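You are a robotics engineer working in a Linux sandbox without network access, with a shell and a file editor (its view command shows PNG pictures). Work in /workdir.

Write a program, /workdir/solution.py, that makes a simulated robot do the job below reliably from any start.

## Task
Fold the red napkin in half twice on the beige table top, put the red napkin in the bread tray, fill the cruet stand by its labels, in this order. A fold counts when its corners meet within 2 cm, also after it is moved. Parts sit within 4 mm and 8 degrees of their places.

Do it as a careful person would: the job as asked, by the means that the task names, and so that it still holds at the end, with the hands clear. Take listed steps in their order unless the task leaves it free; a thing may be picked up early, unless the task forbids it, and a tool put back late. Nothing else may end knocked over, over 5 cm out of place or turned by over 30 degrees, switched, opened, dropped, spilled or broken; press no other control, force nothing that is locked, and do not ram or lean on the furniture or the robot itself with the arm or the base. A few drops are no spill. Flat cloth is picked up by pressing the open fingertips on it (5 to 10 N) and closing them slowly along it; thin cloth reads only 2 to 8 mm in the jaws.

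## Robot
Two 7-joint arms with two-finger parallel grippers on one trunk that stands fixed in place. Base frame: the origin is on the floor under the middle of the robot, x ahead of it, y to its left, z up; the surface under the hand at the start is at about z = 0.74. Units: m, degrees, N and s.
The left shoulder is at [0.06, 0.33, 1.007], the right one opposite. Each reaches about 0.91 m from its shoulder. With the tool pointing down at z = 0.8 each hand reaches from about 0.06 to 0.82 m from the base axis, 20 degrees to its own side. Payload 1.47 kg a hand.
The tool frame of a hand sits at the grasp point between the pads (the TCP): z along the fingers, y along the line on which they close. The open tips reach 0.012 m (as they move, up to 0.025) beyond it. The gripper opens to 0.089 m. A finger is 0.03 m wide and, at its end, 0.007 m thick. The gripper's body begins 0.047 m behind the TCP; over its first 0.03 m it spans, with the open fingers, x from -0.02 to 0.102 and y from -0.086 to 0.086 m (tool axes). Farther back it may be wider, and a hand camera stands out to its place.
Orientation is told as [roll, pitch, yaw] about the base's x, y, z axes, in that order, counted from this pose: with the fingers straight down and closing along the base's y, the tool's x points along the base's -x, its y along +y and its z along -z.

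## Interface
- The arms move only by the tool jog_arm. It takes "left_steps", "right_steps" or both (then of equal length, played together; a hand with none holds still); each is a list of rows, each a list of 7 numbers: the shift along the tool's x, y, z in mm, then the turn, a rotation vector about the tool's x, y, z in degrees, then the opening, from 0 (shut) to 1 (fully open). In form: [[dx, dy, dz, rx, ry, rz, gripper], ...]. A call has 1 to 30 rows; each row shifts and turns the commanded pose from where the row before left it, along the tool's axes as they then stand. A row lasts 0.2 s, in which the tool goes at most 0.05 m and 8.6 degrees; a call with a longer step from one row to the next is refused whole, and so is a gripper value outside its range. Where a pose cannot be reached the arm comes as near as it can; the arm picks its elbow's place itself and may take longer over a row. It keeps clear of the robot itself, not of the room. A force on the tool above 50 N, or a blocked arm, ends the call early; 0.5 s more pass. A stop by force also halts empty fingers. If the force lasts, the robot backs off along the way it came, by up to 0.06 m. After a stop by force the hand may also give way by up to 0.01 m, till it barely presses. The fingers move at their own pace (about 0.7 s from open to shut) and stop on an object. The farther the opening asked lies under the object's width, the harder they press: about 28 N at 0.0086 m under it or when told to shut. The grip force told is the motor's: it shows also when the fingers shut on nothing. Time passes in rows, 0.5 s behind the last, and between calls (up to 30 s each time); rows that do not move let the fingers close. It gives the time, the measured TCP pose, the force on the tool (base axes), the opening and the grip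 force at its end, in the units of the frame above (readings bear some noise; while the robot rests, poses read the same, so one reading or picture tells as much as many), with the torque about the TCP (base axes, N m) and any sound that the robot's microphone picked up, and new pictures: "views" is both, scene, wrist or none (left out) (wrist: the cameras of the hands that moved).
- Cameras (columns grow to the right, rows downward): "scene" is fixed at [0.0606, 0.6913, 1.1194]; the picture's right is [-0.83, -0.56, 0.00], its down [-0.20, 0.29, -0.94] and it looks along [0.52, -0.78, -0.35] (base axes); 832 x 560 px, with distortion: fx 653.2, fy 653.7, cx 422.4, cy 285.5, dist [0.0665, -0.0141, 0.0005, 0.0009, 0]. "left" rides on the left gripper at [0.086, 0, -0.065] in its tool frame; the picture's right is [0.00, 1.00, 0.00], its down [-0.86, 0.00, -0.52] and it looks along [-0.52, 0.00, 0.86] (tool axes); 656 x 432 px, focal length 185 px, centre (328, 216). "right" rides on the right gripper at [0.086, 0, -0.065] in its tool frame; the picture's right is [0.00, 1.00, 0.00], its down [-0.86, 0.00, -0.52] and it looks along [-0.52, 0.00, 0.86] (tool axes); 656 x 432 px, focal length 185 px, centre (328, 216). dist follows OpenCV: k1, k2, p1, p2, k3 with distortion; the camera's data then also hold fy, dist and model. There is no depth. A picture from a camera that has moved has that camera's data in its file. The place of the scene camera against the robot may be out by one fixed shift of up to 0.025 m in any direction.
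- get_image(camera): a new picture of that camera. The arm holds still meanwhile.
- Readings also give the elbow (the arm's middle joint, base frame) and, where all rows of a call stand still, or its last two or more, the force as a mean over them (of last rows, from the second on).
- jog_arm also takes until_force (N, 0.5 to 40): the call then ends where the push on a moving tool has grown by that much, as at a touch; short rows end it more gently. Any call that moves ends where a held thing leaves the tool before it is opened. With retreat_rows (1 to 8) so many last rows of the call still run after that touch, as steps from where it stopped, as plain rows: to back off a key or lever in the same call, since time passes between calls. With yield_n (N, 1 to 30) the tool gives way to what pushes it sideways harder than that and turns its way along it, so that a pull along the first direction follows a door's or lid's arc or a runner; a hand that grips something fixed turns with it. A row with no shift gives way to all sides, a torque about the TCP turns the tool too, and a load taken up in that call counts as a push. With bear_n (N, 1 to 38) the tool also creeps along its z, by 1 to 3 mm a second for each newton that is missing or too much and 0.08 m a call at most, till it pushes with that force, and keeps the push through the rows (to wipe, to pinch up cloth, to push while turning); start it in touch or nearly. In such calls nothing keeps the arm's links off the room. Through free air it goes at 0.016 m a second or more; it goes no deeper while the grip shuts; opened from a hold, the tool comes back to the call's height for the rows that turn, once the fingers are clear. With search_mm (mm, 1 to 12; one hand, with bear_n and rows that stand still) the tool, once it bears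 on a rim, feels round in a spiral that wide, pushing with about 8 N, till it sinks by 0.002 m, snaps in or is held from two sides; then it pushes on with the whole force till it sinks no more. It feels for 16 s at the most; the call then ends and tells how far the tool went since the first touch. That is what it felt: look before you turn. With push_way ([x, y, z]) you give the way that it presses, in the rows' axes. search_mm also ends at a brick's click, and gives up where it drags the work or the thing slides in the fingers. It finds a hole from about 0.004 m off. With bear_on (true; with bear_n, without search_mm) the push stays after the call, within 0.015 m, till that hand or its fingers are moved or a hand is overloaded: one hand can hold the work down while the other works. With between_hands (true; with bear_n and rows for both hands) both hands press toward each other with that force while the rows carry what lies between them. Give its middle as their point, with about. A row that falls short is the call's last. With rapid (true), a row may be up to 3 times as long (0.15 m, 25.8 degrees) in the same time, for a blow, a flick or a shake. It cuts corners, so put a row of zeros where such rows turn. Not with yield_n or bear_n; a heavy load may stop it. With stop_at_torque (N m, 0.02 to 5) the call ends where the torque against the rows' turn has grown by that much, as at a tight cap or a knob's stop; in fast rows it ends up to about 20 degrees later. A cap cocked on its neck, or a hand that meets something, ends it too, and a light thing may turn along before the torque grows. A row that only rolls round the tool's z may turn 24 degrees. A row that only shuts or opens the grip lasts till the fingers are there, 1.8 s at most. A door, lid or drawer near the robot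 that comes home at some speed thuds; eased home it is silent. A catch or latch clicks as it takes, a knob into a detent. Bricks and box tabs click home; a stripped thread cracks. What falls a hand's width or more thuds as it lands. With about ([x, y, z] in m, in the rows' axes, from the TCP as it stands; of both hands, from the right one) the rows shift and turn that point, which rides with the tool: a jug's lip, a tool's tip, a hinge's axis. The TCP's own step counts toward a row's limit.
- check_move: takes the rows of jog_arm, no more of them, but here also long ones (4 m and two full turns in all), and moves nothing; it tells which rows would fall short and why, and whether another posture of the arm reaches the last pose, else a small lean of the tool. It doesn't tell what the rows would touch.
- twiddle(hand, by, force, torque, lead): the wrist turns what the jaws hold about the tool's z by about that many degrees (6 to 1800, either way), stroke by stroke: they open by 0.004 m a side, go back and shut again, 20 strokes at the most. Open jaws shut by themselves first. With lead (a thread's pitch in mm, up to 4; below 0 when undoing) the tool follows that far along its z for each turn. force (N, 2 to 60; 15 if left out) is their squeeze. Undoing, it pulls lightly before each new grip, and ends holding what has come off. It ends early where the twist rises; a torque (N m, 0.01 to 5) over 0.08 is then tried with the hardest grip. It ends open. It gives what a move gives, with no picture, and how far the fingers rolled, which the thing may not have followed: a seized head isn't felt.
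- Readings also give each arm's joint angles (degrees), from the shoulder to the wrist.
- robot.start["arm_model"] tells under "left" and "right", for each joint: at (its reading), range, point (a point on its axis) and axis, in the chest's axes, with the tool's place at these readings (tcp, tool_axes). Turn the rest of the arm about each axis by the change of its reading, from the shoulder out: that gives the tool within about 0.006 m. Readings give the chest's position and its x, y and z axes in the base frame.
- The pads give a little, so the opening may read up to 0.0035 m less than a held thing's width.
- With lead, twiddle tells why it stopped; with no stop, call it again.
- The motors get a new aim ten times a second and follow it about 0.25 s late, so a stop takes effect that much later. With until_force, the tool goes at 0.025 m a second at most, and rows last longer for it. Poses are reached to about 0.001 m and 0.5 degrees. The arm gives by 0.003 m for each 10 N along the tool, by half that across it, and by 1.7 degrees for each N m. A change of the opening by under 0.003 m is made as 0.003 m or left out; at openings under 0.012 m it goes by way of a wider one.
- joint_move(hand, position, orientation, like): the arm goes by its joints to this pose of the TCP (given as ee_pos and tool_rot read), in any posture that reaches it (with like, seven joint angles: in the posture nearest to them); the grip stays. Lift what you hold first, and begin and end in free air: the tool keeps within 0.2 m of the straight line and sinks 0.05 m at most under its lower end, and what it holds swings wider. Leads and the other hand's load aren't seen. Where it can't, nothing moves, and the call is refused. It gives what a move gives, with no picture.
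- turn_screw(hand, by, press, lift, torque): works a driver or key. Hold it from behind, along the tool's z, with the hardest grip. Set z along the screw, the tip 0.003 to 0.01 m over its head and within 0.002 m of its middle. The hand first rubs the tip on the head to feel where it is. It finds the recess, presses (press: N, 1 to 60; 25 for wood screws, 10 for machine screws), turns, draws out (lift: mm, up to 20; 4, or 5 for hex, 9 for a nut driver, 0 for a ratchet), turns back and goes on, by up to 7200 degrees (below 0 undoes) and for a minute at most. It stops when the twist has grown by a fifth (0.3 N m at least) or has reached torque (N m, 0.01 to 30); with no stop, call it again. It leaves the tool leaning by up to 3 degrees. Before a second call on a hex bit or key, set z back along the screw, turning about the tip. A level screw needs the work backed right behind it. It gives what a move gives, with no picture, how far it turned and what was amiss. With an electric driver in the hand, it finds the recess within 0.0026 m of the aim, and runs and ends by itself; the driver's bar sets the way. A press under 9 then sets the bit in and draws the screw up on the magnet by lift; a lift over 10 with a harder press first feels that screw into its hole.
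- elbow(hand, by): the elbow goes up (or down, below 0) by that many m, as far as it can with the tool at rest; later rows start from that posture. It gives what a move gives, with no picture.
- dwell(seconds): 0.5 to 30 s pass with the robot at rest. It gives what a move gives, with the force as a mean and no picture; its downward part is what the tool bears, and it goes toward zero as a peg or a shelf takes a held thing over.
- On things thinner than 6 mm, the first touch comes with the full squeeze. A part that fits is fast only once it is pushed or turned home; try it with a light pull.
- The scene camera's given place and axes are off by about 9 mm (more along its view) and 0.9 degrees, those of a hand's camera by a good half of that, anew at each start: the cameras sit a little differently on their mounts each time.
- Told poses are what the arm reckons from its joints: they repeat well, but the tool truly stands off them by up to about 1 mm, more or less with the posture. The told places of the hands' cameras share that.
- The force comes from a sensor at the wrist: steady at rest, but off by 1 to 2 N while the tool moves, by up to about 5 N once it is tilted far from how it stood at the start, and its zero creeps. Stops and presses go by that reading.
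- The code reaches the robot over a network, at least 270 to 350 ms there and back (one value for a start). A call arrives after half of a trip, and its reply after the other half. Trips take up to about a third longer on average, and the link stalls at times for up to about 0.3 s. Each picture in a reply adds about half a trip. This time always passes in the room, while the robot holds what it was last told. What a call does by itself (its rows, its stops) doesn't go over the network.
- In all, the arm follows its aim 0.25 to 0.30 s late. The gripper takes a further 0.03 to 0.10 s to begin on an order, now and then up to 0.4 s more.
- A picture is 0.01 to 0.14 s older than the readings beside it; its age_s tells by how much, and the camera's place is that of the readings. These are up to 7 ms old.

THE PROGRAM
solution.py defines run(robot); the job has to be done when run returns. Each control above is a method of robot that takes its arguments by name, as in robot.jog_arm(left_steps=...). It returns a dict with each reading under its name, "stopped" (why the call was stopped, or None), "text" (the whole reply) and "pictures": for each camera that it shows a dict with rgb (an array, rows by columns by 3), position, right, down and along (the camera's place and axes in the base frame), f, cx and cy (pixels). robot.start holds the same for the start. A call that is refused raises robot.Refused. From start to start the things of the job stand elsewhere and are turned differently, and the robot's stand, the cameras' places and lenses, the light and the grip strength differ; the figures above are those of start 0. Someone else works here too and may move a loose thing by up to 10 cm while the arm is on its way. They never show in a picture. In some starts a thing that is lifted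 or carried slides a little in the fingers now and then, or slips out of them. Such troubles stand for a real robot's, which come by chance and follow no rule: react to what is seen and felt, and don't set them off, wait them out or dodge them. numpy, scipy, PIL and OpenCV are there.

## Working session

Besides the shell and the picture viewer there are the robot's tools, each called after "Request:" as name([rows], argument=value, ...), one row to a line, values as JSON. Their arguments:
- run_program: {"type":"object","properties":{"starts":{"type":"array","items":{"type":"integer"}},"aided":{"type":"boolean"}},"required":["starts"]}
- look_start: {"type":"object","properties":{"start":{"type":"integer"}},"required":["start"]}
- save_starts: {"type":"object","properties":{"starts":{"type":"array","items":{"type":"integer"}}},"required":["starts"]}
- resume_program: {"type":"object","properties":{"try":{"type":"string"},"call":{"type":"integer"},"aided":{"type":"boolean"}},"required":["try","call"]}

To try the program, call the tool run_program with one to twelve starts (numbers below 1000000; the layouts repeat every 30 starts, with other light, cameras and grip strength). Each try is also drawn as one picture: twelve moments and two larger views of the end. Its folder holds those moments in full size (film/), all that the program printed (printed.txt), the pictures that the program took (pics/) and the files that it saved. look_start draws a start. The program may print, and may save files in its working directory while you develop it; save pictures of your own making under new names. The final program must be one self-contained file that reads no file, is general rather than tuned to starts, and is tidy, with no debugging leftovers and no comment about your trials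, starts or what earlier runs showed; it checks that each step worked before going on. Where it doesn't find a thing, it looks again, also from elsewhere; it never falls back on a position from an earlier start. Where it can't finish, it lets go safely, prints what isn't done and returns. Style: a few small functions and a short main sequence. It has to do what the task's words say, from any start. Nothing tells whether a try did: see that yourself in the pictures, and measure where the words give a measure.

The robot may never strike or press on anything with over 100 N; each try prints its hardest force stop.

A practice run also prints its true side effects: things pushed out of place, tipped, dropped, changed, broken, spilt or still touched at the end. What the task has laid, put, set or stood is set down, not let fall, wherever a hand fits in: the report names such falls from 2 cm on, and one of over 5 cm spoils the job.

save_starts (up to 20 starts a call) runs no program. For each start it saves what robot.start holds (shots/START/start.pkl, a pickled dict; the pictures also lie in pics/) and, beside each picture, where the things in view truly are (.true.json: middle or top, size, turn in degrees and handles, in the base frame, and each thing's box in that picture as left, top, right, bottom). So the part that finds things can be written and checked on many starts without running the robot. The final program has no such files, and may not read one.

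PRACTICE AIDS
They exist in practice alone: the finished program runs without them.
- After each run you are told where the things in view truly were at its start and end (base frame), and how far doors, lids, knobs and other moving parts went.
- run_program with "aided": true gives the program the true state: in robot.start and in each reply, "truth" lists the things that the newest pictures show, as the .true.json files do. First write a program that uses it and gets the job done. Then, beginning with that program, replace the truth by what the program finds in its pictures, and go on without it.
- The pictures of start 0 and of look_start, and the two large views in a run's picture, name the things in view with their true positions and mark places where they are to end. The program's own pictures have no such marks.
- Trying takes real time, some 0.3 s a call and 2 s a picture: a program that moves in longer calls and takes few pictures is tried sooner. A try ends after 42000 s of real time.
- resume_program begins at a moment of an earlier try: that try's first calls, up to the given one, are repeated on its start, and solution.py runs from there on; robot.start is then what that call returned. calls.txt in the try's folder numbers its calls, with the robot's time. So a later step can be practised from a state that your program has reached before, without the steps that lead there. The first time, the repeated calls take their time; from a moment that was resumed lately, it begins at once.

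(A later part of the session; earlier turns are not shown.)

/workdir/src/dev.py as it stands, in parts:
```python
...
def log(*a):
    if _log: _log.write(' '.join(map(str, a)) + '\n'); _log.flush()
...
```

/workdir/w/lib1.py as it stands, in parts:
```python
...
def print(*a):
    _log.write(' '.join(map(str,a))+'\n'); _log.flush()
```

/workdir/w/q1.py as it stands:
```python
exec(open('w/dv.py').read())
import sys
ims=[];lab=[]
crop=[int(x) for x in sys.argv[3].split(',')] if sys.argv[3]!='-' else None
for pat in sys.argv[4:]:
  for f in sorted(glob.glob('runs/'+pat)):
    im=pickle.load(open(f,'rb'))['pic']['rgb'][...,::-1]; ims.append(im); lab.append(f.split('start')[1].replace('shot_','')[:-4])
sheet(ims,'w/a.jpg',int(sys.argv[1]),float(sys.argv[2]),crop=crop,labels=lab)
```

View /workdir/w/a.jpg

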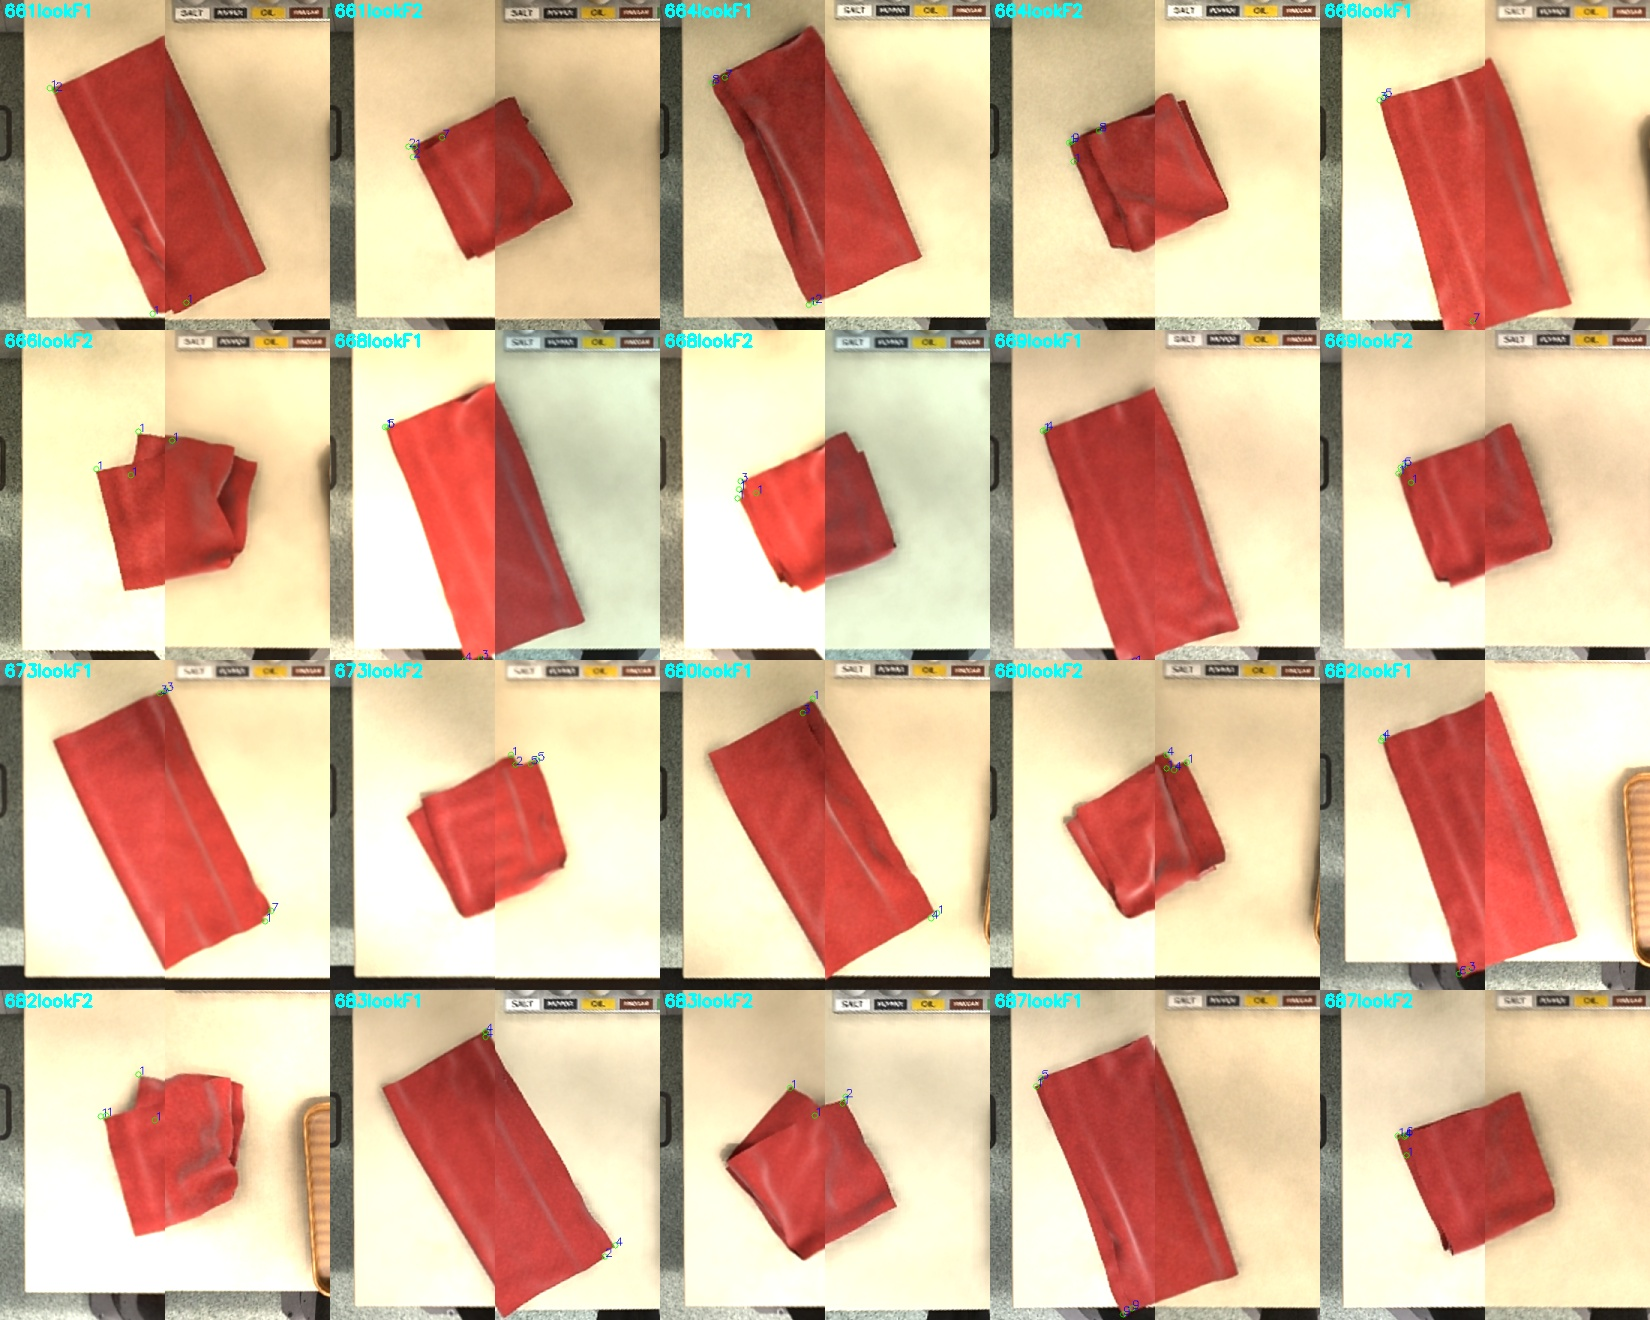

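```bash
cd /workdir; ls runs/020*| head -30 | cut -c1-60 | head -14; for i in $(seq -w 3 31); do echo -n "0$i:$(ls -d runs/0${i}_* 2>/dev/null | wc -l) "; done; echo; ls -lt --time-style=+%d_%H:%M w/*.py w/*.md *.md 2>/dev/null | awk '{printf "%s(%s) ", $7, $6}' | sed 's/w\///g'; ls
```

```text
calls.txt
film
film.png
log.txt
pics
printed.txt
shot_003_left_pressed.pkl
shot_004_right_pressed.pkl
shot_007_left_pinched.pkl
shot_008_right_pinched.pkl
shot_010_scene_hang.pkl
shot_012_left_laid.pkl
shot_013_right_laid.pkl
shot_016_left_lookE.pkl
003:1 004:6 005:1 006:10 007:12 008:4 009:6 010:1 011:1 012:6 013:1 014:1 015:2 016:1 017:1 018:6 019:1 020:1 021:1 022:1 023:1 024:1 025:6 026:6 027:12 028:12 029:12 030:12 031:12 
e5.py(01_02:21) t2.py(01_02:20) n5.py(01_02:19) x5.py(01_02:19) e4.py(01_02:19) e3.py(01_02:17) e2.py(01_02:17) e1.py(01_02:15) t1.py(01_02:14) g5.py(01_00:47) g4.py(01_00:44) g3.py(01_00:01) g2.py(31_23:59) g1.py(31_23:55) q2.py(31_23:52) x4.py(31_22:06) f4.py(31_21:26) f3.py(31_21:25) f2.py(31_21:24) f1.py(31_21:24) v16.py(31_21:21) v15.py(31_21:15) v14.py(31_21:15) v13.py(31_21:10) v12.py(31_21:08) v11.py(31_21:01) c4.py(31_21:01) dv.py(31_21:01) c3.py(31_20:58) c2.py(31_20:57) c1.py(31_20:56) v10.py(31_20:55) q4.py(31_20:54) q3.py(31_20:53) s2.py(31_20:53) x3.py(31_19:25) n8.py(31_19:25) n7.py(31_19:24) ed.py(31_19:23) n6.py(31_19:23) v8.py(31_19:20) s1.py(31_19:18) v9.py(31_19:18) map.py(31_19:13) lay.py(31_19:13) v7.py(31_19:09) v6.py(31_19:09) v5.py(31_19:08) v4.py(31_19:07) r5.py(31_19:03) x2.py(31_17:28) f_cloth_027.py(31_17:28) r4.py(31_17:24) sum.py(31_17:23) f_cloth_026.py(31_14:34) r3.py(31_10:12) f_cloth_drape.py(31_09:01) q1.py(31_08:56) r2.py(31_08:43) k5.py(31_07:06) x8.py(31_07:06) f_cloth_mid.py(31_06:58) x7.py(31_05:21) r1.py(31_05:20)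 k4.py(31_04:04) f_cloth_old.py(31_04:01) k3.py(31_03:59) x6.py(31_03:50) cl.py(31_03:30) n4.py(31_01:27) n3.py(31_00:45) n2.py(31_00:14) n1.py(30_23:25) v3.py(30_23:22) v2.py(30_23:21) v1.py(30_23:21) x1.py(30_22:50) k2.py(30_22:48) k1.py(30_22:46) cal.py(30_22:35) lib1.py(30_22:27) view.py(30_22:09) kin0.py(30_21:54) lib0.py(30_21:33) sheet.py(30_21:31) mk.sh
pics
runs
shots
solution.py
src
src_030
start0
w
```

```bash
cd /workdir; for r in runs/0{12..28}_*; do f=$r/log.txt; [ -f $f ] && python3 - $f <<'EOF'
import sys,re
L=open(sys.argv[1]).read().split('\n'); out=[]
for l in L:
    if 'NAP' in l and 'mm' in l:
        m=[int(x) for x in re.findall(r'\d+',l.split('mm')[1])]; tag=l.split()[1]; tag='' if tag.startswith('[') else tag
        if len(m)==6 and m[5]<70 and tag in ('','tray'): out.append(f'{tag}{m[5]}')
if out: print(sys.argv[1][5:-8].replace('start',''),' '.join(dict.fromkeys(out)),end=' | ')
EOF
done
```

```text
018_109 67 tray53 | 018_79 23 tray52 | 018_98 55 | 020_79 23 | 021_79 25 | 022_79 tray30 | 023_79 tray25 | 025_135 28 tray26 | 025_38 32 tray33 | 025_45 62 | 026_165 tray63 | 026_195 tray65 | 027_248 50 tray39 | 027_255 52 tray53 | 027_259 40 tray31 | 027_285 58 tray56 | 027_308 37 tray29 | 027_315 43 tray51 | 027_338 tray52 | 027_345 62 tray65 | 027_349 52 tray32 | 028_368 28 | 028_375 15 | 028_405 56 | 
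```

```bash
cd /workdir; for f in w/f_cloth_drape.py w/f_cloth_old.py w/f_cloth_027.py; do echo "== $f"; grep -n "^def " $f | cut -d'(' -f1 | tr '\n' ' '; echo; done; sed -n '/^def second_fold/,/^def [a-z_]*tray/p' w/f_cloth_drape.py | head -50; cat w/x6.py w/x7.py w/x8.py | cut -c1-220 | head -90
```

```text
== w/f_cloth_drape.py
12:def in_reach 22:def hold_poses 27:def hand_spin 35:def room_to_pinch 42:def hands_apart 47:def pinch 73:def let_go 84:def carry 90:def hoist 99:def lay 112:def hem_spots 120:def lifting_pairs 145:def plan_pinches 164:def shake_out 191:def side_lengths 195:def clean_edge 208:def spread 224:def edge_pinch 236:def widened 240:def free_corners 250:def fold 282:def short_end 293:def put_in_tray 
== w/f_cloth_old.py
9:def in_reach 18:def hand_spin 26:def room_to_pinch 32:def hands_apart 37:def pinch 50:def let_go 54:def carry 60:def lay 73:def hem_pairs 89:def tip_pairs 99:def plan_pinches 118:def shake_out 141:def side_lengths 145:def spread 161:def first_fold 173:def second_fold 184:def put_in_tray 
== w/f_cloth_027.py
12:def in_reach 21:def hold_poses 26:def hand_spin 34:def room_to_pinch 41:def hands_apart 46:def pinch 78:def let_go 88:def smooth 95:def carry 101:def hoist 110:def lay 128:def hem_spots 136:def lifting_pairs 160:def plan_pinches 179:def shake_out 207:def side_lengths 211:def edge_flaws 217:def spread 239:def edge_holds 250:def widened 254:def free_corners 264:def fold 294:def short_end 305:def second_fold 327:def slide 337:def put_in_tray 
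def pair(rig,mid,z,ac,span,lean):
    return {h:dict(to=vec(mid+a.sign*span/2*heading(ac),z,wrap(ac+90-90*a.sign,bearing(mid-a.shoulder[:2])),-a.sign*lean*heading(ac)),opening=.05) for h,a in rig.arms.items()}
def check(rig,ways):
    rows={h+'_steps':as_rows(np.array([vec(rig.pose(h),.05),waypoint(vec(rig.pose(h),.05),w)])) for h,w in ways.items()}
    return rig.robot.r.check_move(**rows)['text'][:420].replace('\n',' ')
def run(robot):
    rig=devrig(robot); spy=rig.robot
    try:
        T=dev_resume(rig); mid=vec(.5,.118)
        rig.move({'left':dict(to=vec(.39,.35,1.03))})
        rig.travel('right',vec(.62,.118,.92,0,0,0)); rig.travel('left',vec(.38,.3,.92,-178,0,0)); rig.move({'left':dict(to=vec(.38,.118,.92))})
        for h in HANDS: say(rig,h); log(rig.joints(h), rig.reading[h+'_elbow'])
        for lean in (0,10,20,30): log(lean,check(rig,pair(rig,mid,.77,180,.12,lean)))
    except Exception: log(traceback.format_exc())
TRY=int(re.findall(r'runs/(\d+)',os.getcwd())[-1]) if 'runs' in os.getcwd() else 0
def edge_pinch(rig,ends,inward,opening,outer,anchor,force,tilt,z):
    shift=(outer+opening/2)*inward
    middle,line,holds=line_holds(rig,ends+shift,.017,leans=(0,10))
    poses=hold_poses(rig,holds,middle,z,line,level=True)
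    for p in poses.values(): p[4:]+=tilt*inward
    rig.move({h:[dict(to=p+(0,0,.08,0,0,0),opening=opening),dict(to=p,rows=3)] for h,p in poses.items()},step=.048)
    rig.move({h:dict(rows=5) for h in poses},bear_n=force); peek(rig,'pressed',*HANDS)
    rig.move({h:dict(opening=0,by=vec(anchor*inward*(opening-.006)/2,0),rows=round(opening/.004)) for h in poses},bear_n=force); peek(rig,'shut')
    rig.move({h:dict(by=(0,0,.02)) for h in poses}); peek(rig,'pinched',*HANDS)
    return middle+anchor*inward*(opening-.006)/2,line,holds
VAR=[(.05,-.008,1,10,4),(.06,.004,0,10,0),(.06,.004,1,10,0),(.06,.004,0,20,0),(.05,-.008,0,10,4)]
def run(robot):
    rig=devrig(robot); spy=rig.robot
    try:
        T=dev_resume(rig); sc=true_scene(T); v=VAR[(TRY-19)%len(VAR)]; log('VAR',v)
        ends=np.array([(.528,.064),(.451,.206)]); inward=left_of(unit(ends[1]-ends[0]))
        middle,line,holds=edge_pinch(rig,ends,inward,*v,PINCH_Z+.004)
        lay(rig,widened(holds,.002),(line,line),middle+.03*inward,1,.14,.003)
        look(rig,sc,'E')
    except Exception: log(traceback.format_exc())
def run(robot):
    global OFFSET
    rig=devrig(robot); spy=rig.robot
    try:
        T=dev_resume(rig); sc=true_scene(T); OFFSET=(.035,.02)[TRY%2]; PINCHES[4]=((.07,10,.008,.003),(.06,10,.006,.003))[TRY%2]; log('VAR',OFFSET)
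        put_in_tray(rig,sc,np.array([(.528,.064),(.451,.206)]))
        rig.move({'left':dict(to=vec(sc.tray[:2]+(-.04,0),.93),opening=OPEN)}); peek(rig,'tray','left','scene')
    except Exception: log(traceback.format_exc())
```

```bash
cd /workdir; sed -n '/^def edge_pinch/,/^def put_in_tray/p' w/f_cloth_drape.py | cut -c1-170; sed -n '/^def pinch/,/^def carry/p' w/f_cloth_drape.py | cut -c1-170; for r in runs/0{19..27}_*; do echo "$r $(grep -h -E '^VAR' $r/log.txt | head -2 | tr '\n' ' ')"; done | head -14;  python3 w/sum.py '02[5-7]*' 1 | sed 's/ #[0-9]*//g' | grep -o -E '^02[0-9_a-z]*|\|RF1.*' | cut -c1-330 | tr '\n' ' ' | sed 's/ 02\([5-7]\)_/\n02\1_/g' | grep RF1
```

```text
def edge_pinch(rig, ends, layers, goal_line):
    """Poses, line and holds for pinching an edge by both its corners; hands close together lean apart."""
    opening, _, margin, _ = PINCHES[layers]
    left, right = sorted(ends, key=lambda end: -end @ (0.2, 1))
    line, span, holds = wrap(bearing(left - right), 90), norm(left - right), {}
    for (hand, arm), end in zip(rig.arms.items(), (left, right)):
        spin = hand_spin(arm, end, line, goal_line - line, end)
        holds[hand] = (arm.sign * (span / 2 - 0.014), spin - line, -6 * arm.sign * (span < 0.2))
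    place = ends.mean(0) + (margin + opening / 2) * left_of(unit(ends[1] - ends[0]))
    return hold_poses(rig, holds, place, PINCH_Z, line, level=True), line, holds


def widened(holds, by):
    return {hand: (offset + by / 2 * np.sign(offset), spin, lean) for hand, (offset, spin, lean) in holds.items()}


def free_corners(rig, place, way):
    """The two corners that lie ahead of the hands, each as its own hand sees it."""
    found = []
    for hand in HANDS:
        napkin = Napkin([rig.look(hand)], place)
        sideways = unit(rig.pose(hand)[:2] - place)
        found.append(napkin.corner(way + sideways, (napkin.outline - place) @ way > 0.045))
    return np.array(found)


def fold(rig, scene, ends, layers, goal_line):
    """Lift the napkin by an edge, lay its lower half down, and set the held corners on the free ones.

    The edge's ends are given anticlockwise. Returns the way that this edge then faces, or None if the pinch failed.
    """
    opening, _, margin, _ = PINCHES[layers]
    outward, taken = -left_of(unit(ends[1] - ends[0])), margin + opening - 0.003
    poses, line, holds = edge_pinch(rig, ends, layers, goal_line)
    if not pinch(rig, poses, layers, outward):
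        return None
    side = np.sign(heading(line - 90) @ outward)
    way, swing = side * heading(goal_line - 90), SIDE / 2 - taken
    crease, upright = scene.table + FOLD_AT - SIDE / 4 * way, PINCH_Z + swing
    taut = widened(holds, 0.004)
    hoist(rig, taut, (line, goal_line), crease + (SIDE / 2 + 0.045) * way, upright + SIDE / 2 + 0.02)
    halfway = crease + 0.55 * swing * way
    carry(rig, taut, [(crease + (SIDE / 2 - 0.005) * way, upright + SIDE / 2 - 0.015, goal_line, 4),
                      (crease - 0.012 * way, upright - 0.005, goal_line, 8),
                      (halfway, PINCH_Z + 0.7 * swing, goal_line, 5)])
    rig.robot.tag = 'half'
    targets = free_corners(rig, halfway, way)
    log('targets', targets.round(3).tolist(), 'span', round(norm(targets[0] - targets[1]), 3), round(norm(ends[0] - ends[1]), 3)); nap('half')
    line = wrap(bearing(targets[0] - targets[1]), goal_line)
    way = side * heading(line - 90)
    holds = widened(holds, min(norm(targets[0] - targets[1]) - norm(ends[0] - ends[1]), 0.004))
    end = targets.mean(0) - taken * way
    carry(rig, holds, [(end - 0.012 * way, PINCH_Z + 0.03, line, 4), (end, PINCH_Z + 0.004, line, 3)])
    peek(rig, 'laid', *holds)
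    let_go(rig, holds, layers, way)
    return way


def short_end(rig, scene, napkin):
    """The end of the doubled napkin that the hands take more easily."""
    def strain(ends):
        poses = edge_pinch(rig, ends, 2, FOLD_LINE + 90)[0]
        if not all(room_to_pinch(scene, pose, PINCHES[2][0]) for pose in poses.values()):
            return np.inf
        return sum(norm(pose[4:]) for pose in poses.values()) + 100 * (not hands_apart(poses))

    return min(napkin.corners()[[[1, 2], [3, 0]]], key=strain)


def put_in_tray(rig, scene, napkin, hem_way, open_way):
def pinch(rig, poses, layers=1, outward=vec(0, 0)):
    """Pinch up the cloth at each hand's pose and lift it a little; lets go again unless all hands hold enough.

    At an edge the inner finger stands still, so that the layers are not dragged over each other.
    """
    opening, force, _, least = PINCHES[layers]
    if rig.move({hand: [dict(to=pose + (0, 0, 0.08, 0, 0, 0), opening=opening), dict(to=pose, rows=3)]
                 for hand, pose in poses.items()}, step=0.048):
        rig.move({hand: dict(by=(0, 0, 0.05)) for hand in poses})
        return False
    for _ in range(3):
        gap = max(map(rig.width, poses))
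        if gap > 0.015:
            rig.opening.update(dict.fromkeys(poses, gap))
            shut = dict(opening=0, by=vec(outward * (0.003 - gap / 2), 0), rows=gap / (0.004 if outward.any() else 0.007))
            rig.move({hand: [dict(rows=5), shut] for hand in poses}, bear_n=force)
    rig.move({hand: dict(by=(0, 0, 0.02)) for hand in poses})
    peek(rig, 'pinched', *(poses if layers > 1 else ()))
    widths = vec(*map(rig.width, poses))
    if (least < widths).all() and (widths < 0.02).all():
        return True
    rig.move({hand: dict(z=pose[2] + 0.004) for hand, pose in poses.items()})
    let_go(rig, poses, layers, outward)
    return False


def let_go(rig, hands, layers=1, outward=vec(0, 0)):
    """Undo a pinch; at an edge the outer finger strokes the pleat flat."""
    opening = PINCHES[layers][0]
    stroke = dict(opening=opening, by=vec(outward * (opening / 2 - 0.003), 0), rows=opening / (0.005 if outward.any() else 0.014))
    if STROKE[layers] and outward.any():
        rig.move({hand: [dict(rows=4), stroke] for hand in hands}, bear_n=STROKE[layers])
        rig.move({hand: dict(by=(0, 0, 0.07), rows=3) for hand in hands})
    else:
        rig.move({hand: [stroke, {}, dict(by=(0, 0, 0.07), rows=2)] for hand in hands})


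def carry(rig, holds, stops):
runs/019_start79 VAR (0.05, -0.008, 1, 10, 4) 
runs/020_start79 VAR (0.06, 0.004, 0, 10, 0) 
runs/021_start79 VAR (0.06, 0.004, 1, 10, 0) 
runs/022_start79 VAR 0.025 
runs/023_start79 VAR 0.02 
runs/024_start79 VAR 0.035 
runs/025_start135 
runs/025_start38 
runs/025_start45 
runs/025_start79 
runs/025_start8 
runs/025_start98 
runs/026_start128 
runs/026_start139 
025_start8 |RF1 a0.485 [26 41] w84 w32 hang[21 37]  |RF2 a0.269 w36 w888 hang<22 26 121> laid<18 26 92> tray<33 43 123>
025_start38 |RF1 a0.526 [6 45] w29 w41 hang[25 31] laid<20 27 59>  |RF2 a0.261 <14 18 32> w35 w887 hang<6 15 27> laid<7 15 28> tray<6 13 33>
025_start45 |RF1 a0.482 [4 51] w35 w29 hang[24 43] laid<16 32 74>  |RF2 a0.229 <14 30 62> w104 w883 laid<20 42 98> tray<19 43 98>
025_start79 |RF1 a0.514 [14 20] w23 w87  |RF2 a0.509 [9 20] w28 w60 hang[15 45] half<17 68 134> laid<12 18 77>  |RF2 a0.25 <17 18 80> w32 w888
025_start98 |RF1 a0.518 [8 13] w27 w108  |RF2 a0.286 w20 w888  |RF3 a0.285 w24 w888 REFUSED joint_move it found no way there; nothing moved
025_start135 |RF1 a0.523 [14 21] w28 w28 hang[14 27] laid<5 13 44>  |RF2 a0.255 <3 13 28> w125 w888 laid<5 14 42> tray<2 6 26>
026_start128 |RF1 a0.493 [11 13] w33 w104 hang<14 31 64> laid<20 35 77>  |RF2 a0.273 <19 39 79> stack0<19 39 79> stack1<19 39 79> w89 w888
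026_start139 |RF1 a0.525 [8 16] w96 w96  |RF2 a0.331 w36 w884
026_start158 |RF1 a0.534 [30 56] w26 w33 hang<20 47 102> laid<25 49 102>  |RF2 a0.292 <27 48 103> stack0<27 48 103> stack1<27 48 103> w23 w888 again<22 51 111> w23 w888 again<30 48 117> tray<30 48 117>
026_start165 |RF1 a0.491 [11 19] w25 w101  |RF2 a0.451 [18 18] w29 w104 hang<27 33 81> laid<11 13 90>  |RF2 a0.296 <11 13 89> stack0<11 13 89> stack1<11 13 89> w36 w887 hang<15 25 66> laid<16 17 70> tray<16 17 63>
026_start169 |RF1 a0.499 [6 14] w101 w108  |RF2 a0.304 w91 w883
026_start195 |RF1 a0.477 [9 16] w27 w24  |RF2 a0.424 [7 11] w93 w33 hang<27 38 61> laid<17 28 76>  |RF2 a0.276 <18 28 74> stack0<18 28 74> stack1<18 28 74> w57 w885 hang<14 40 57> laid<16 39 64> tray<11 48 65>
027_start248 |RF1 a0.497 [4 20] w29 w19  |RF2 a0.454 [2 15] w29 w24 hang<20 22 35> laid<12 12 50>  |RF2 a0.259 <10 12 50> slid<9 12 49> w29 w888 hang<5 21 36> laid<6 20 39> tray<6 20 39> SHORT [('left', array([ 0.537, -0.203,  0.797,  0.244, 11.636, 12.081] SHORT [('left', array([ 0.54 , -0.199,  0.833,  0.155, 11.954, 11.858] probed<5 19 38
027_start255 |RF1 a0.496 [2 33] w20 w20  |RF2 a0.479 [17 33] w24 w27 hang<23 27 37> laid<7 21 51>  |RF2 a0.261 <7 21 52> slid<6 21 50> w76 w888 hang<1 27 32> laid<5 32 53> tray<5 31 53> probed<2 33 57>
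027_start259 |RF1 a0.515 [5 13] w20 w20  |RF2 a0.489 [7 11] CHEW [0.0023, 0.0093] w23 w29 hang<14 19 39> laid<16 18 40>  |RF2 a0.267 <16 18 40> slid<16 19 40> w96 w887 hang<16 19 35> laid<14 16 31> tray<14 16 31> probed<13 18 31>
027_start285 |RF1 a0.499 [2 12] w20 w20  |RF2 a0.477 [1 26] CHEW [0.0028, 0.008] w28 w24 hang<14 16 43> laid<24 38 58>  |RF2 a0.298 <24 43 58> slid<25 46 61> w40 w888 hang<13 54 102> laid<18 41 56> tray<18 41 56> SHORT [('left', array([  0.323,  -0.133,   0.797,  -3.303, -11.097,  1 SHORT [('left', array([  0.321,  -0.155,   0.797,  -2.813, 
027_start308 |RF1 a0.496 [5 13] SHORT [('left', array([  0.536,   0.28 ,   0.781, 118.796,   2.369,  - w31 w23 hang[13 21] laid<13 14 27>  |RF2 a0.269 <4 21 37> slid<3 20 35> w47 w889 hang<2 17 34> laid<9 11 30> tray<9 10 29> SHORT [('left', array([ 0.44 , -0.266,  0.826,  0.156, -2.107,  2.393] probed<9 13 30>
027_start315 |RF1 a0.51 [8 9] w36 w23 hang[10 14] laid<14 24 45>  |RF2 a0.264 <14 19 43> slid<16 19 38> w27 w888 hang<13 16 46> laid<16 17 52> tray<16 16 51> probed<16 16 51>
027_start319 |RF1 a0.5 [15 16] w32 w27 STOP:n row 5 (right hand): the force on the tool passed its limit at 53 N ( hang[13 14] half<9 21 87> SHORT [('left', array([  0.358,   0.164,   0.77 , -72.46 ,   0.361,  - laid<7 22 89> SHORT [('left', array([ 0.412,  0.194,  1.033, 84.371,  4.159,  3.512]  |RF2 a0.188 <5 25 89> slid<6 28 88> w32 w864 
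027_start338 |RF1 a0.531 [18 22] w27 w27 hang[31 37] laid<16 30 71>  |RF2 a0.244 <11 36 81> slid<12 36 80> w48 w887 hang<18 23 56> laid<13 15 51> tray<12 14 52> SHORT [('left', array([ 0.441, -0.28 ,  0.83 , -0.001, -0.3  ,  0.2  ] probed<12 14 52>
027_start345 |RF1 a0.47 [5 49] w45 w28 hang[14 45] laid<19 27 61>  |RF2 a0.222 <32 33 62> slid<11 26 61> w48 w885 hang<21 21 63> laid<17 19 66> tray<17 18 65> probed<21 27 68>
027_start349 |RF1 a0.517 [9 33] w24 w40 hang[34 50] laid<5 32 49>  |RF2 a0.267 <28 31 52> slid<19 32 49> w44 w884 hang<15 19 38> laid<11 25 32> tray<11 26 32> probed<7 26 34> 
```

```bash
cd /workdir; python3 w/g1.py '027*' '025*' '028*' | cut -c1-100 | grep -v -E 'slid|tray|probed|stack|taken' | awk '/^02/{n=0; h=$0; next} {n++; if(n==1) print h; if(n<7) print}' | sed 's/  */ /g' | head -110
```

```text
025_start135
 -: near[-0 14 ] far[ 8 -20 ]
 pinched: near[11 2 ] far[ 9 -20 ]
 hang: near[8 0 ] far[ 19 -18 ]
 half(154): fT[-24 -13 1 ] nB[104 9 59 ] nT[112 9 70 ]
 laid(44): fT[-24 -11 0 ] nB[ 5 -1 2 ] nT[18 1 3 ]
 -(28): fT[-24 -15 0 ] nB[-13 -4 1 ] nT[-12 -3 3 ]
025_start38
 -: near[ -0 -44 ] far[-4 -3 ]
 pinched: near[ 2 -43 ] far[-7 -2 ]
 hang: near[ -2 -31 ] far[-5 -1 ]
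 half(163): fT[-6 -1 25 ] nB[127 26 -65 ] nT[112 2 -62 ]
 laid(59): fT[-12 0 16 ] nB[43 7 -2 ] nT[ 29 -16 -2 ]
 -(32): fT[-12 3 6 ] nB[17 13 -1 ] nT[ 11 -14 -1 ]
025_start45
 -: near[ 0 50 ] far[-3 -3 ]
 pinched: near[11 42 ] far[-2 -3 ]
 hang: near[12 41 ] far[ 20 -12 ]
 half(176): fT[ 62 -17 0 ] nB[136 -84 74 ] nT[148 -43 77 ]
 laid(74): fT[59 -9 0 ] nB[ 62 -41 3 ] nT[70 2 5 ]
 -(62): fT[ 52 -26 -1 ] nB[ 36 -49 10 ] nT[ 58 -14 0 ]
025_start79
 -: near[-4 14 ] far[ 5 -18 ]
 pinched: near[28 7 ] far[ 6 -17 ]
 -: near[-3 9 ] far[ 6 -17 ]
 pinched: near[9 4 ] far[ 6 -17 ]
 hang: near[4 0 ] far[-39 -19 ]
 half(134): fT[-66 -21 0 ] nB[46 12 49 ] nT[46 12 66 ]
025_start8
 -: near[ 11 -38 ] far[ 7 -25 ]
 pinched: near[ 13 -38 ] far[-10 -10 ]
 hang: near[1 6 ] far[3 3 ]
 half(165): fT[27 50 70 ] nB[156 53 1 ] nT[120 74 0 ]
 laid(162): fT[75 62 -4 ] nB[136 89 -6 ] nT[ 83 103 -6 ]
 -(166): fT[93 67 7 ] nB[141 87 -5 ] nT[ 88 103 -5 ]
025_start98
 -: near[-5 6 ] far[ 0 -13 ]
 pinched: near[-0 1 ] far[ 3 -12 ]
 hang: near[ 7 -57 ] far[-36 47 ]
 half: near[-45 -54 ] far[-58 58 ]
 laid: near[-95 -72 ] far[-69 48 ]
 -: near[-97 -79 ] far[-78 33 ]
027_start248
 -: near[-3 2 ] far[ 2 -18 ]
 pinched: near[ 0 -2 ] far[ 8 -12 ]
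 -: near[ 0 -2 ] far[ 7 -12 ]
 pinched: near[ 4 -4 ] far[14 -5 ]
 hang(35): fT[ -9 1 -25 ] nB[-28 6 -21 ] nT[-26 -9 -5 ]
 laid(50): fT[20 2 -5 ] nB[ 8 4 -7 ] nT[-25 -18 -6 ]
027_start255
 -: near[-20 -25 ] far[1 1 ]
 pinched: near[-21 -25 ] far[-11 -11 ]
 -: near[-21 -24 ] far[-12 -12 ]
 pinched: near[-26 -21 ] far[-16 -15 ]
 hang(37): fT[ 1 -17 20 ] nB[-16 5 27 ] nT[-22 3 0 ]
 laid(51): fT[-16 -20 0 ] nB[-51 -2 2 ] nT[-7 -1 0 ]
027_start259
 -: near[-1 13 ] far[1 4 ]
 pinched: near[-1 12 ] far[-8 -0 ]
 -: near[ 0 11 ] far[-7 -1 ]
 pinched: near[9 7 ] far[-14 -5 ]
 hang(39): fT[10 -2 16 ] nB[-25 6 2 ] nT[-19 6 15 ]
 laid(40): fT[-14 -7 0 ] nB[-15 11 0 ] nT[-40 0 0 ]
027_start285
 -: near[ 1 -0 ] far[ 2 -12 ]
 pinched: near[0 0 ] far[ 10 -25 ]
 -: near[-1 0 ] far[ 11 -24 ]
 pinched: near[-1 1 ] far[ 26 -34 ]
 hang(43): fT[ 15 -32 -20 ] nB[-16 -20 -2 ] nT[-14 -7 1 ]
 laid(58): fT[ 32 -39 0 ] nB[-15 -50 0 ] nT[-26 -28 0 ]
027_start308
 -: near[ 5 -2 ] far[-13 -2 ]
 pinched: near[ 9 -3 ] far[-5 11 ]
 hang: near[-3 10 ] far[-5 11 ]
 half(152): fT[-6 12 -5 ] nB[123 25 -86 ] nT[ 99 36 -86 ]
 laid(27): fT[-6 10 -5 ] nB[ 6 4 -12 ] nT[-18 16 -12 ]
 -(37): fT[-18 -16 -3 ] nB[-14 -15 -4 ] nT[-37 -0 -4 ]
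027_start315
 -: near[4 7 ] far[-5 -7 ]
 pinched: near[-8 7 ] far[-6 -6 ]
 hang: near[-6 8 ] far[-4 7 ]
 half(149): fT[-2 22 0 ] nB[129 13 70 ] nT[122 21 80 ]
 laid(45): fT[-12 20 0 ] nB[26 -4 2 ] nT[24 7 11 ]
 -(43): fT[-13 20 0 ] nB[24 -3 1 ] nT[15 5 9 ]
027_start319
 -: near[-7 14 ] far[-7 12 ]
 pinched: near[9 0 ] far[-7 11 ]
 hang: near[ 8 -3 ] far[-7 11 ]
 half(87): fT[1 6 6 ] nB[15 37 63 ] nT[28 30 77 ]
 laid(89): fT[-1 4 5 ] nB[-79 40 3 ] nT[-61 28 9 ]
 -(89): fT[-1 3 4 ] nB[-78 44 5 ] nT[-58 35 16 ]
027_start338
 -: near[ 2 -22 ] far[ 5 -16 ]
 pinched: near[ 15 -27 ] far[ 4 -17 ]
 hang: near[ 10 -28 ] far[35 9 ]
 half(161): fT[ 40 -19 0 ] nB[142 34 46 ] nT[151 5 55 ]
 laid(71): fT[ 50 -20 0 ] nB[-1 30 1 ] nT[14 -7 0 ]
 -(81): fT[54 -9 0 ] nB[-16 32 0 ] nT[ -4 -10 0 ]
027_start345
 -: near[ -0 -49 ] far[ 2 -5 ]
 pinched: near[ -6 -45 ] far[ 2 -4 ]
 hang: near[ -5 -44 ] far[-4 0 ]
 half(179): fT[22 10 3 ] nB[145 -41 67 ] nT[142 -86 67 ]
 laid(61): fT[25 10 0 ] nB[34 -6 3 ] nT[ 29 -51 3 ]
 -(62): fT[23 23 1 ] nB[50 5 1 ] nT[ 37 -37 1 ]
027_start349
 -: near[-6 -6 ] far[ 9 -32 ]
 pinched: near[-4 -1 ] far[ 18 -29 ]
 hang: near[-19 43 ] far[ 9 -31 ]
 half(176): fT[ 8 -30 -12 ] nB[163 -35 -56 ] nT[136 6 -53 ]
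```

```bash
cd /workdir; python3 w/q1.py 4 0.62 - '031*666/shot_*left_mid.pkl' '031*682/shot_*left_mid.pkl' '031*683/shot_*right_mid.pkl' '031*669/shot_*left_mid.pkl' '031*666/shot_*right_mid.pkl' '031*682/shot_*right_mid.pkl' '031*683/shot_*left_mid.pkl' '031*669/shot_*right_mid.pkl' '031*687/shot_*left_mid.pkl' '031*668/shot_*left_mid.pkl' '031*673/shot_*right_mid.pkl' '031*680/shot_*right_mid.pkl'
```

```text
(no output)
```

View /workdir/w/a.jpg

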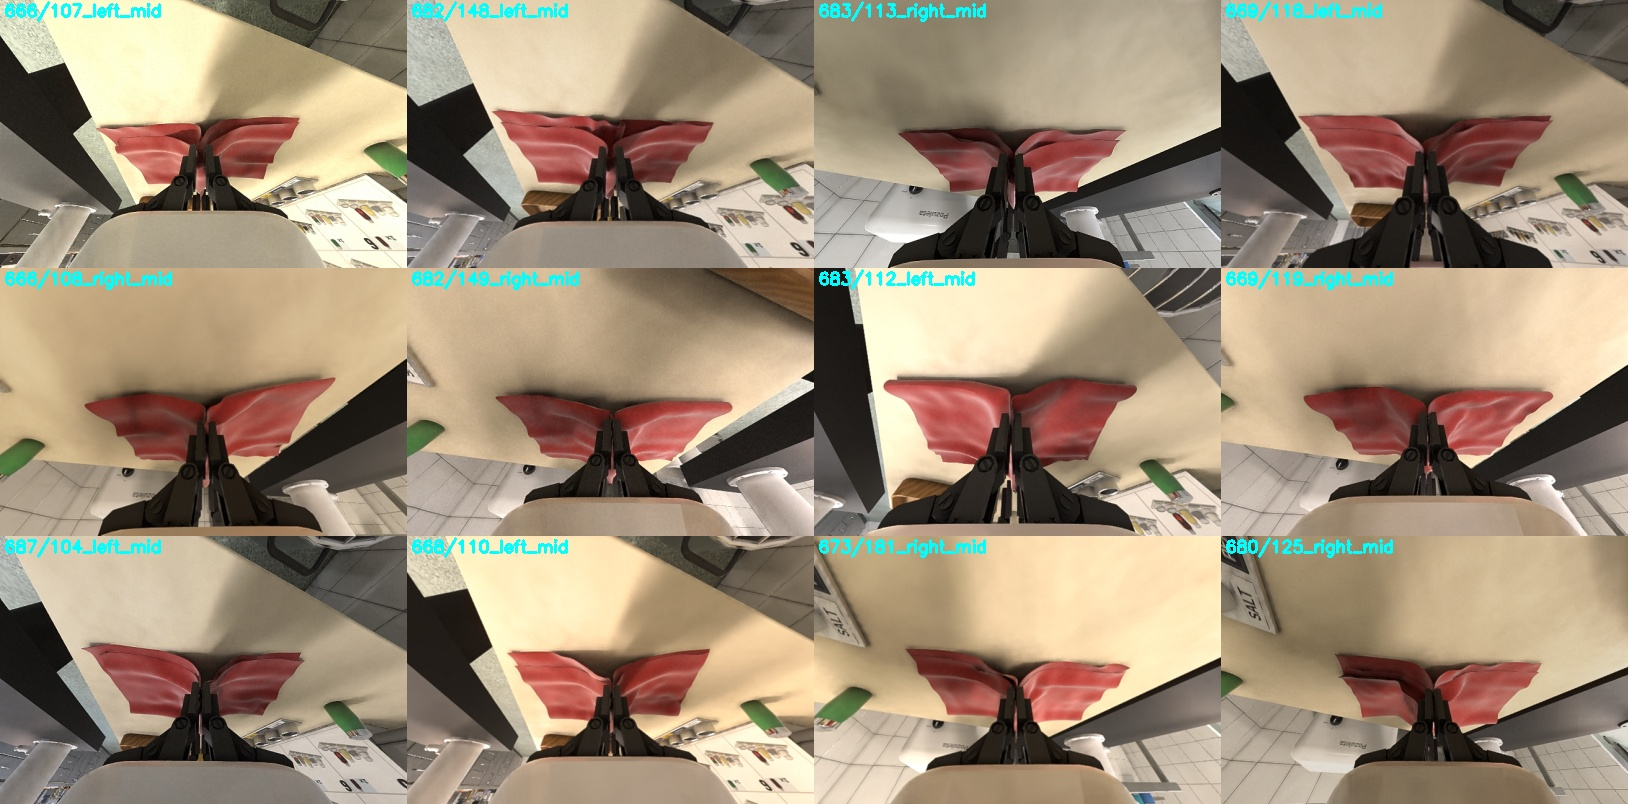

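```bash
cd /workdir; for r in runs/0{13,15,16,17,19,20,21,22,23,24}_* runs/031_start66[189]; do python3 - $r <<'EOF'
import sys,re
m=[(float(a),float(b)) for a,b in re.findall(r' t([\d.]+) wall(\d+)',open(sys.argv[1]+'/log.txt').read())]
if len(m)>1: print(sys.argv[1][5:],m[0],m[-1],'rate %.1f'%((m[-1][1]-m[0][1])/max(m[-1][0]-m[0][0],1)))
EOF
done; grep -E "^ROUND|^#.* left " runs/031_start668/log.txt | cut -c1-60 | awk '{print $1,$2,$3,$4}' | tr '\n' ';' ; echo; sed -n 60,135p runs/031_start668/calls.txt | cut -c1-60 | tr '\n' ';'; grep -n "def dev_resume" -A22 w/*.py | head -40
```

```text
013_start38 (165.9, 1883.0) (183.1, 2129.0) rate 14.3
016_start38 (174.5, 45.0) (174.5, 45.0) rate 0.0
017_start38 (182.5, 115.0) (208.2, 234.0) rate 4.6
019_start79 (174.7, 1923.0) (188.9, 2329.0) rate 28.6
020_start79 (174.8, 61.0) (187.6, 173.0) rate 8.8
021_start79 (174.8, 43.0) (189.4, 280.0) rate 16.2
022_start79 (184.1, 155.0) (194.1, 268.0) rate 11.3
023_start79 (184.6, 161.0) (201.6, 502.0) rate 20.1
024_start79 (184.4, 174.0) (201.7, 519.0) rate 19.9
031_start661 (59.9, 210.0) (470.1, 6153.0) rate 14.5
031_start668 (52.8, 172.0) (446.6, 6269.0) rate 15.5
031_start669 (57.6, 179.0) (583.4, 5670.0) rate 10.4
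#27 t52.8 wall172 herbs-done;ROUND 0 call 32;#35 t74.9 wall462 pinched;#39 t83.9 wall690 hang;#40 t88.5 wall826 laid;ROUND 1 call 45;#48 t103.5 wall994 pinched;#50 t107.4 wall1104 hang;#51 t112.4 wall1214 laid;ROUND 2 call 56;ROUND 2s call 63;#66 t145.0 wall1574 pinched;#68 t149.1 wall1675 hang;#69 t154.1 wall1782 laid;ROUND 3 call 74;#77 t175.4 wall2004 pinched;#79 t179.9 wall2085 hang;#92 t196.6 wall2374 laid;#96 t202.6 wall2441 unironed;ROUND F1 call 102;#108 t232.8 wall2688 pinched;#112 t234.6 wall2735 mid;#114 t240.5 wall2875 hang;#117 t244.9 wall3040 lay;ROUND F2 call 122;#125 t264.4 wall3351 overA;#127 t266.5 wall3361 overB;#136 t288.3 wall3757 pinched;#137 t288.3 wall3771 taken;#139 t292.0 wall3927 hang;#141 t295.9 wall4076 laid;#145 t304.2 wall4195 trayA;#148 t308.0 wall4217 tray;#151 t320.9 wall4542 pinched;#153 t325.4 wall4654 hang;#154 t329.9 wall4741 laid;ROUND 0 call 161;#164 t358.1 wall5134 pinched;#168 t367.1 wall5286 hang;#169 t371.8 wall5352 laid;ROUND 1 call 174;#177 t397.2 wall5566 pinched;#181 t405.1 wall5725 hang;#182 t409.7 wall5792 laid;ROUND 2 call 187;#190 t432.0 wall6113 pinched;#194 t442.0 wall6224 hang;#195 t446.6 wall6269 laid;ROUND 3 call 200;
60 134.0 s jog_arm;61 135.1 s jog_arm;62 135.5 s get_image;63 136.0 s get_image;64 139.7 s jog_arm;65 143.9 s jog_arm;66 145.0 s jog_arm;67 149.1 s jog_arm;68 149.4 s get_image;69 154.1 s jog_arm;70 157.4 s jog_arm;71 159.7 s jog_arm;72 162.8 s jog_arm;73 163.2 s get_image;74 163.8 s get_image;75 170.2 s jog_arm;76 174.3 s jog_arm;77 175.4 s jog_arm;78 179.9 s jog_arm;79 180.2 s get_image;80 182.6 s jog_arm;81 187.5 s jog_arm;82 187.9 s get_image;83 188.6 s get_image;84 190.7 s jog_arm;85 191.1 s get_image;86 191.7 s get_image;87 193.8 s jog_arm;88 194.2 s get_image;89 194.8 s get_image;90 196.6 s jog_arm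;91 196.9 s get_image;92 197.5 s get_image;93 201.0 s jog_arm;94 202.6 s jog_arm;95 202.9 s get_image;96 203.5 s get_image;97 205.4 s jog_arm;98 209.8 s jog_arm;99 211.3 s jog_arm;100 215.2 s jog_arm;101 215.6 s get_image;102 216.2 s get_image;103 219.2 s jog_arm;104 219.6 s get_image;105 221.6 s jog_arm;106 231.1 s jog_arm;107 232.8 s jog_arm;108 233.2 s get_image;109 234.6 s jog_arm;110 234.9 s get_image;111 235.5 s get_image;112 236.1 s get_image;113 240.5 s jog_arm;114 240.8 s get_image;115 244.9 s jog_arm;116 245.3 s get_image;117 245.8 s get_image;118 253.6 s jog_arm;119 255.9 s jog_arm;120 258.0 s jog_arm;121 258.3 s get_image;122 258.9 s get_image;123 261.7 s joint_move;124 264.4 s jog_arm;125 264.8 s get_image;126 266.5 s jog_arm;127 266.9 s get_image;128 269.6 s jog_arm;129 272.1 s jog_arm;130 275.9 s jog_arm;131 277.4 s jog_arm;132 280.2 s jog_arm;133 280.6 s get_image;134 283.1 s jog_arm;135 287.2 s jog_arm;
```

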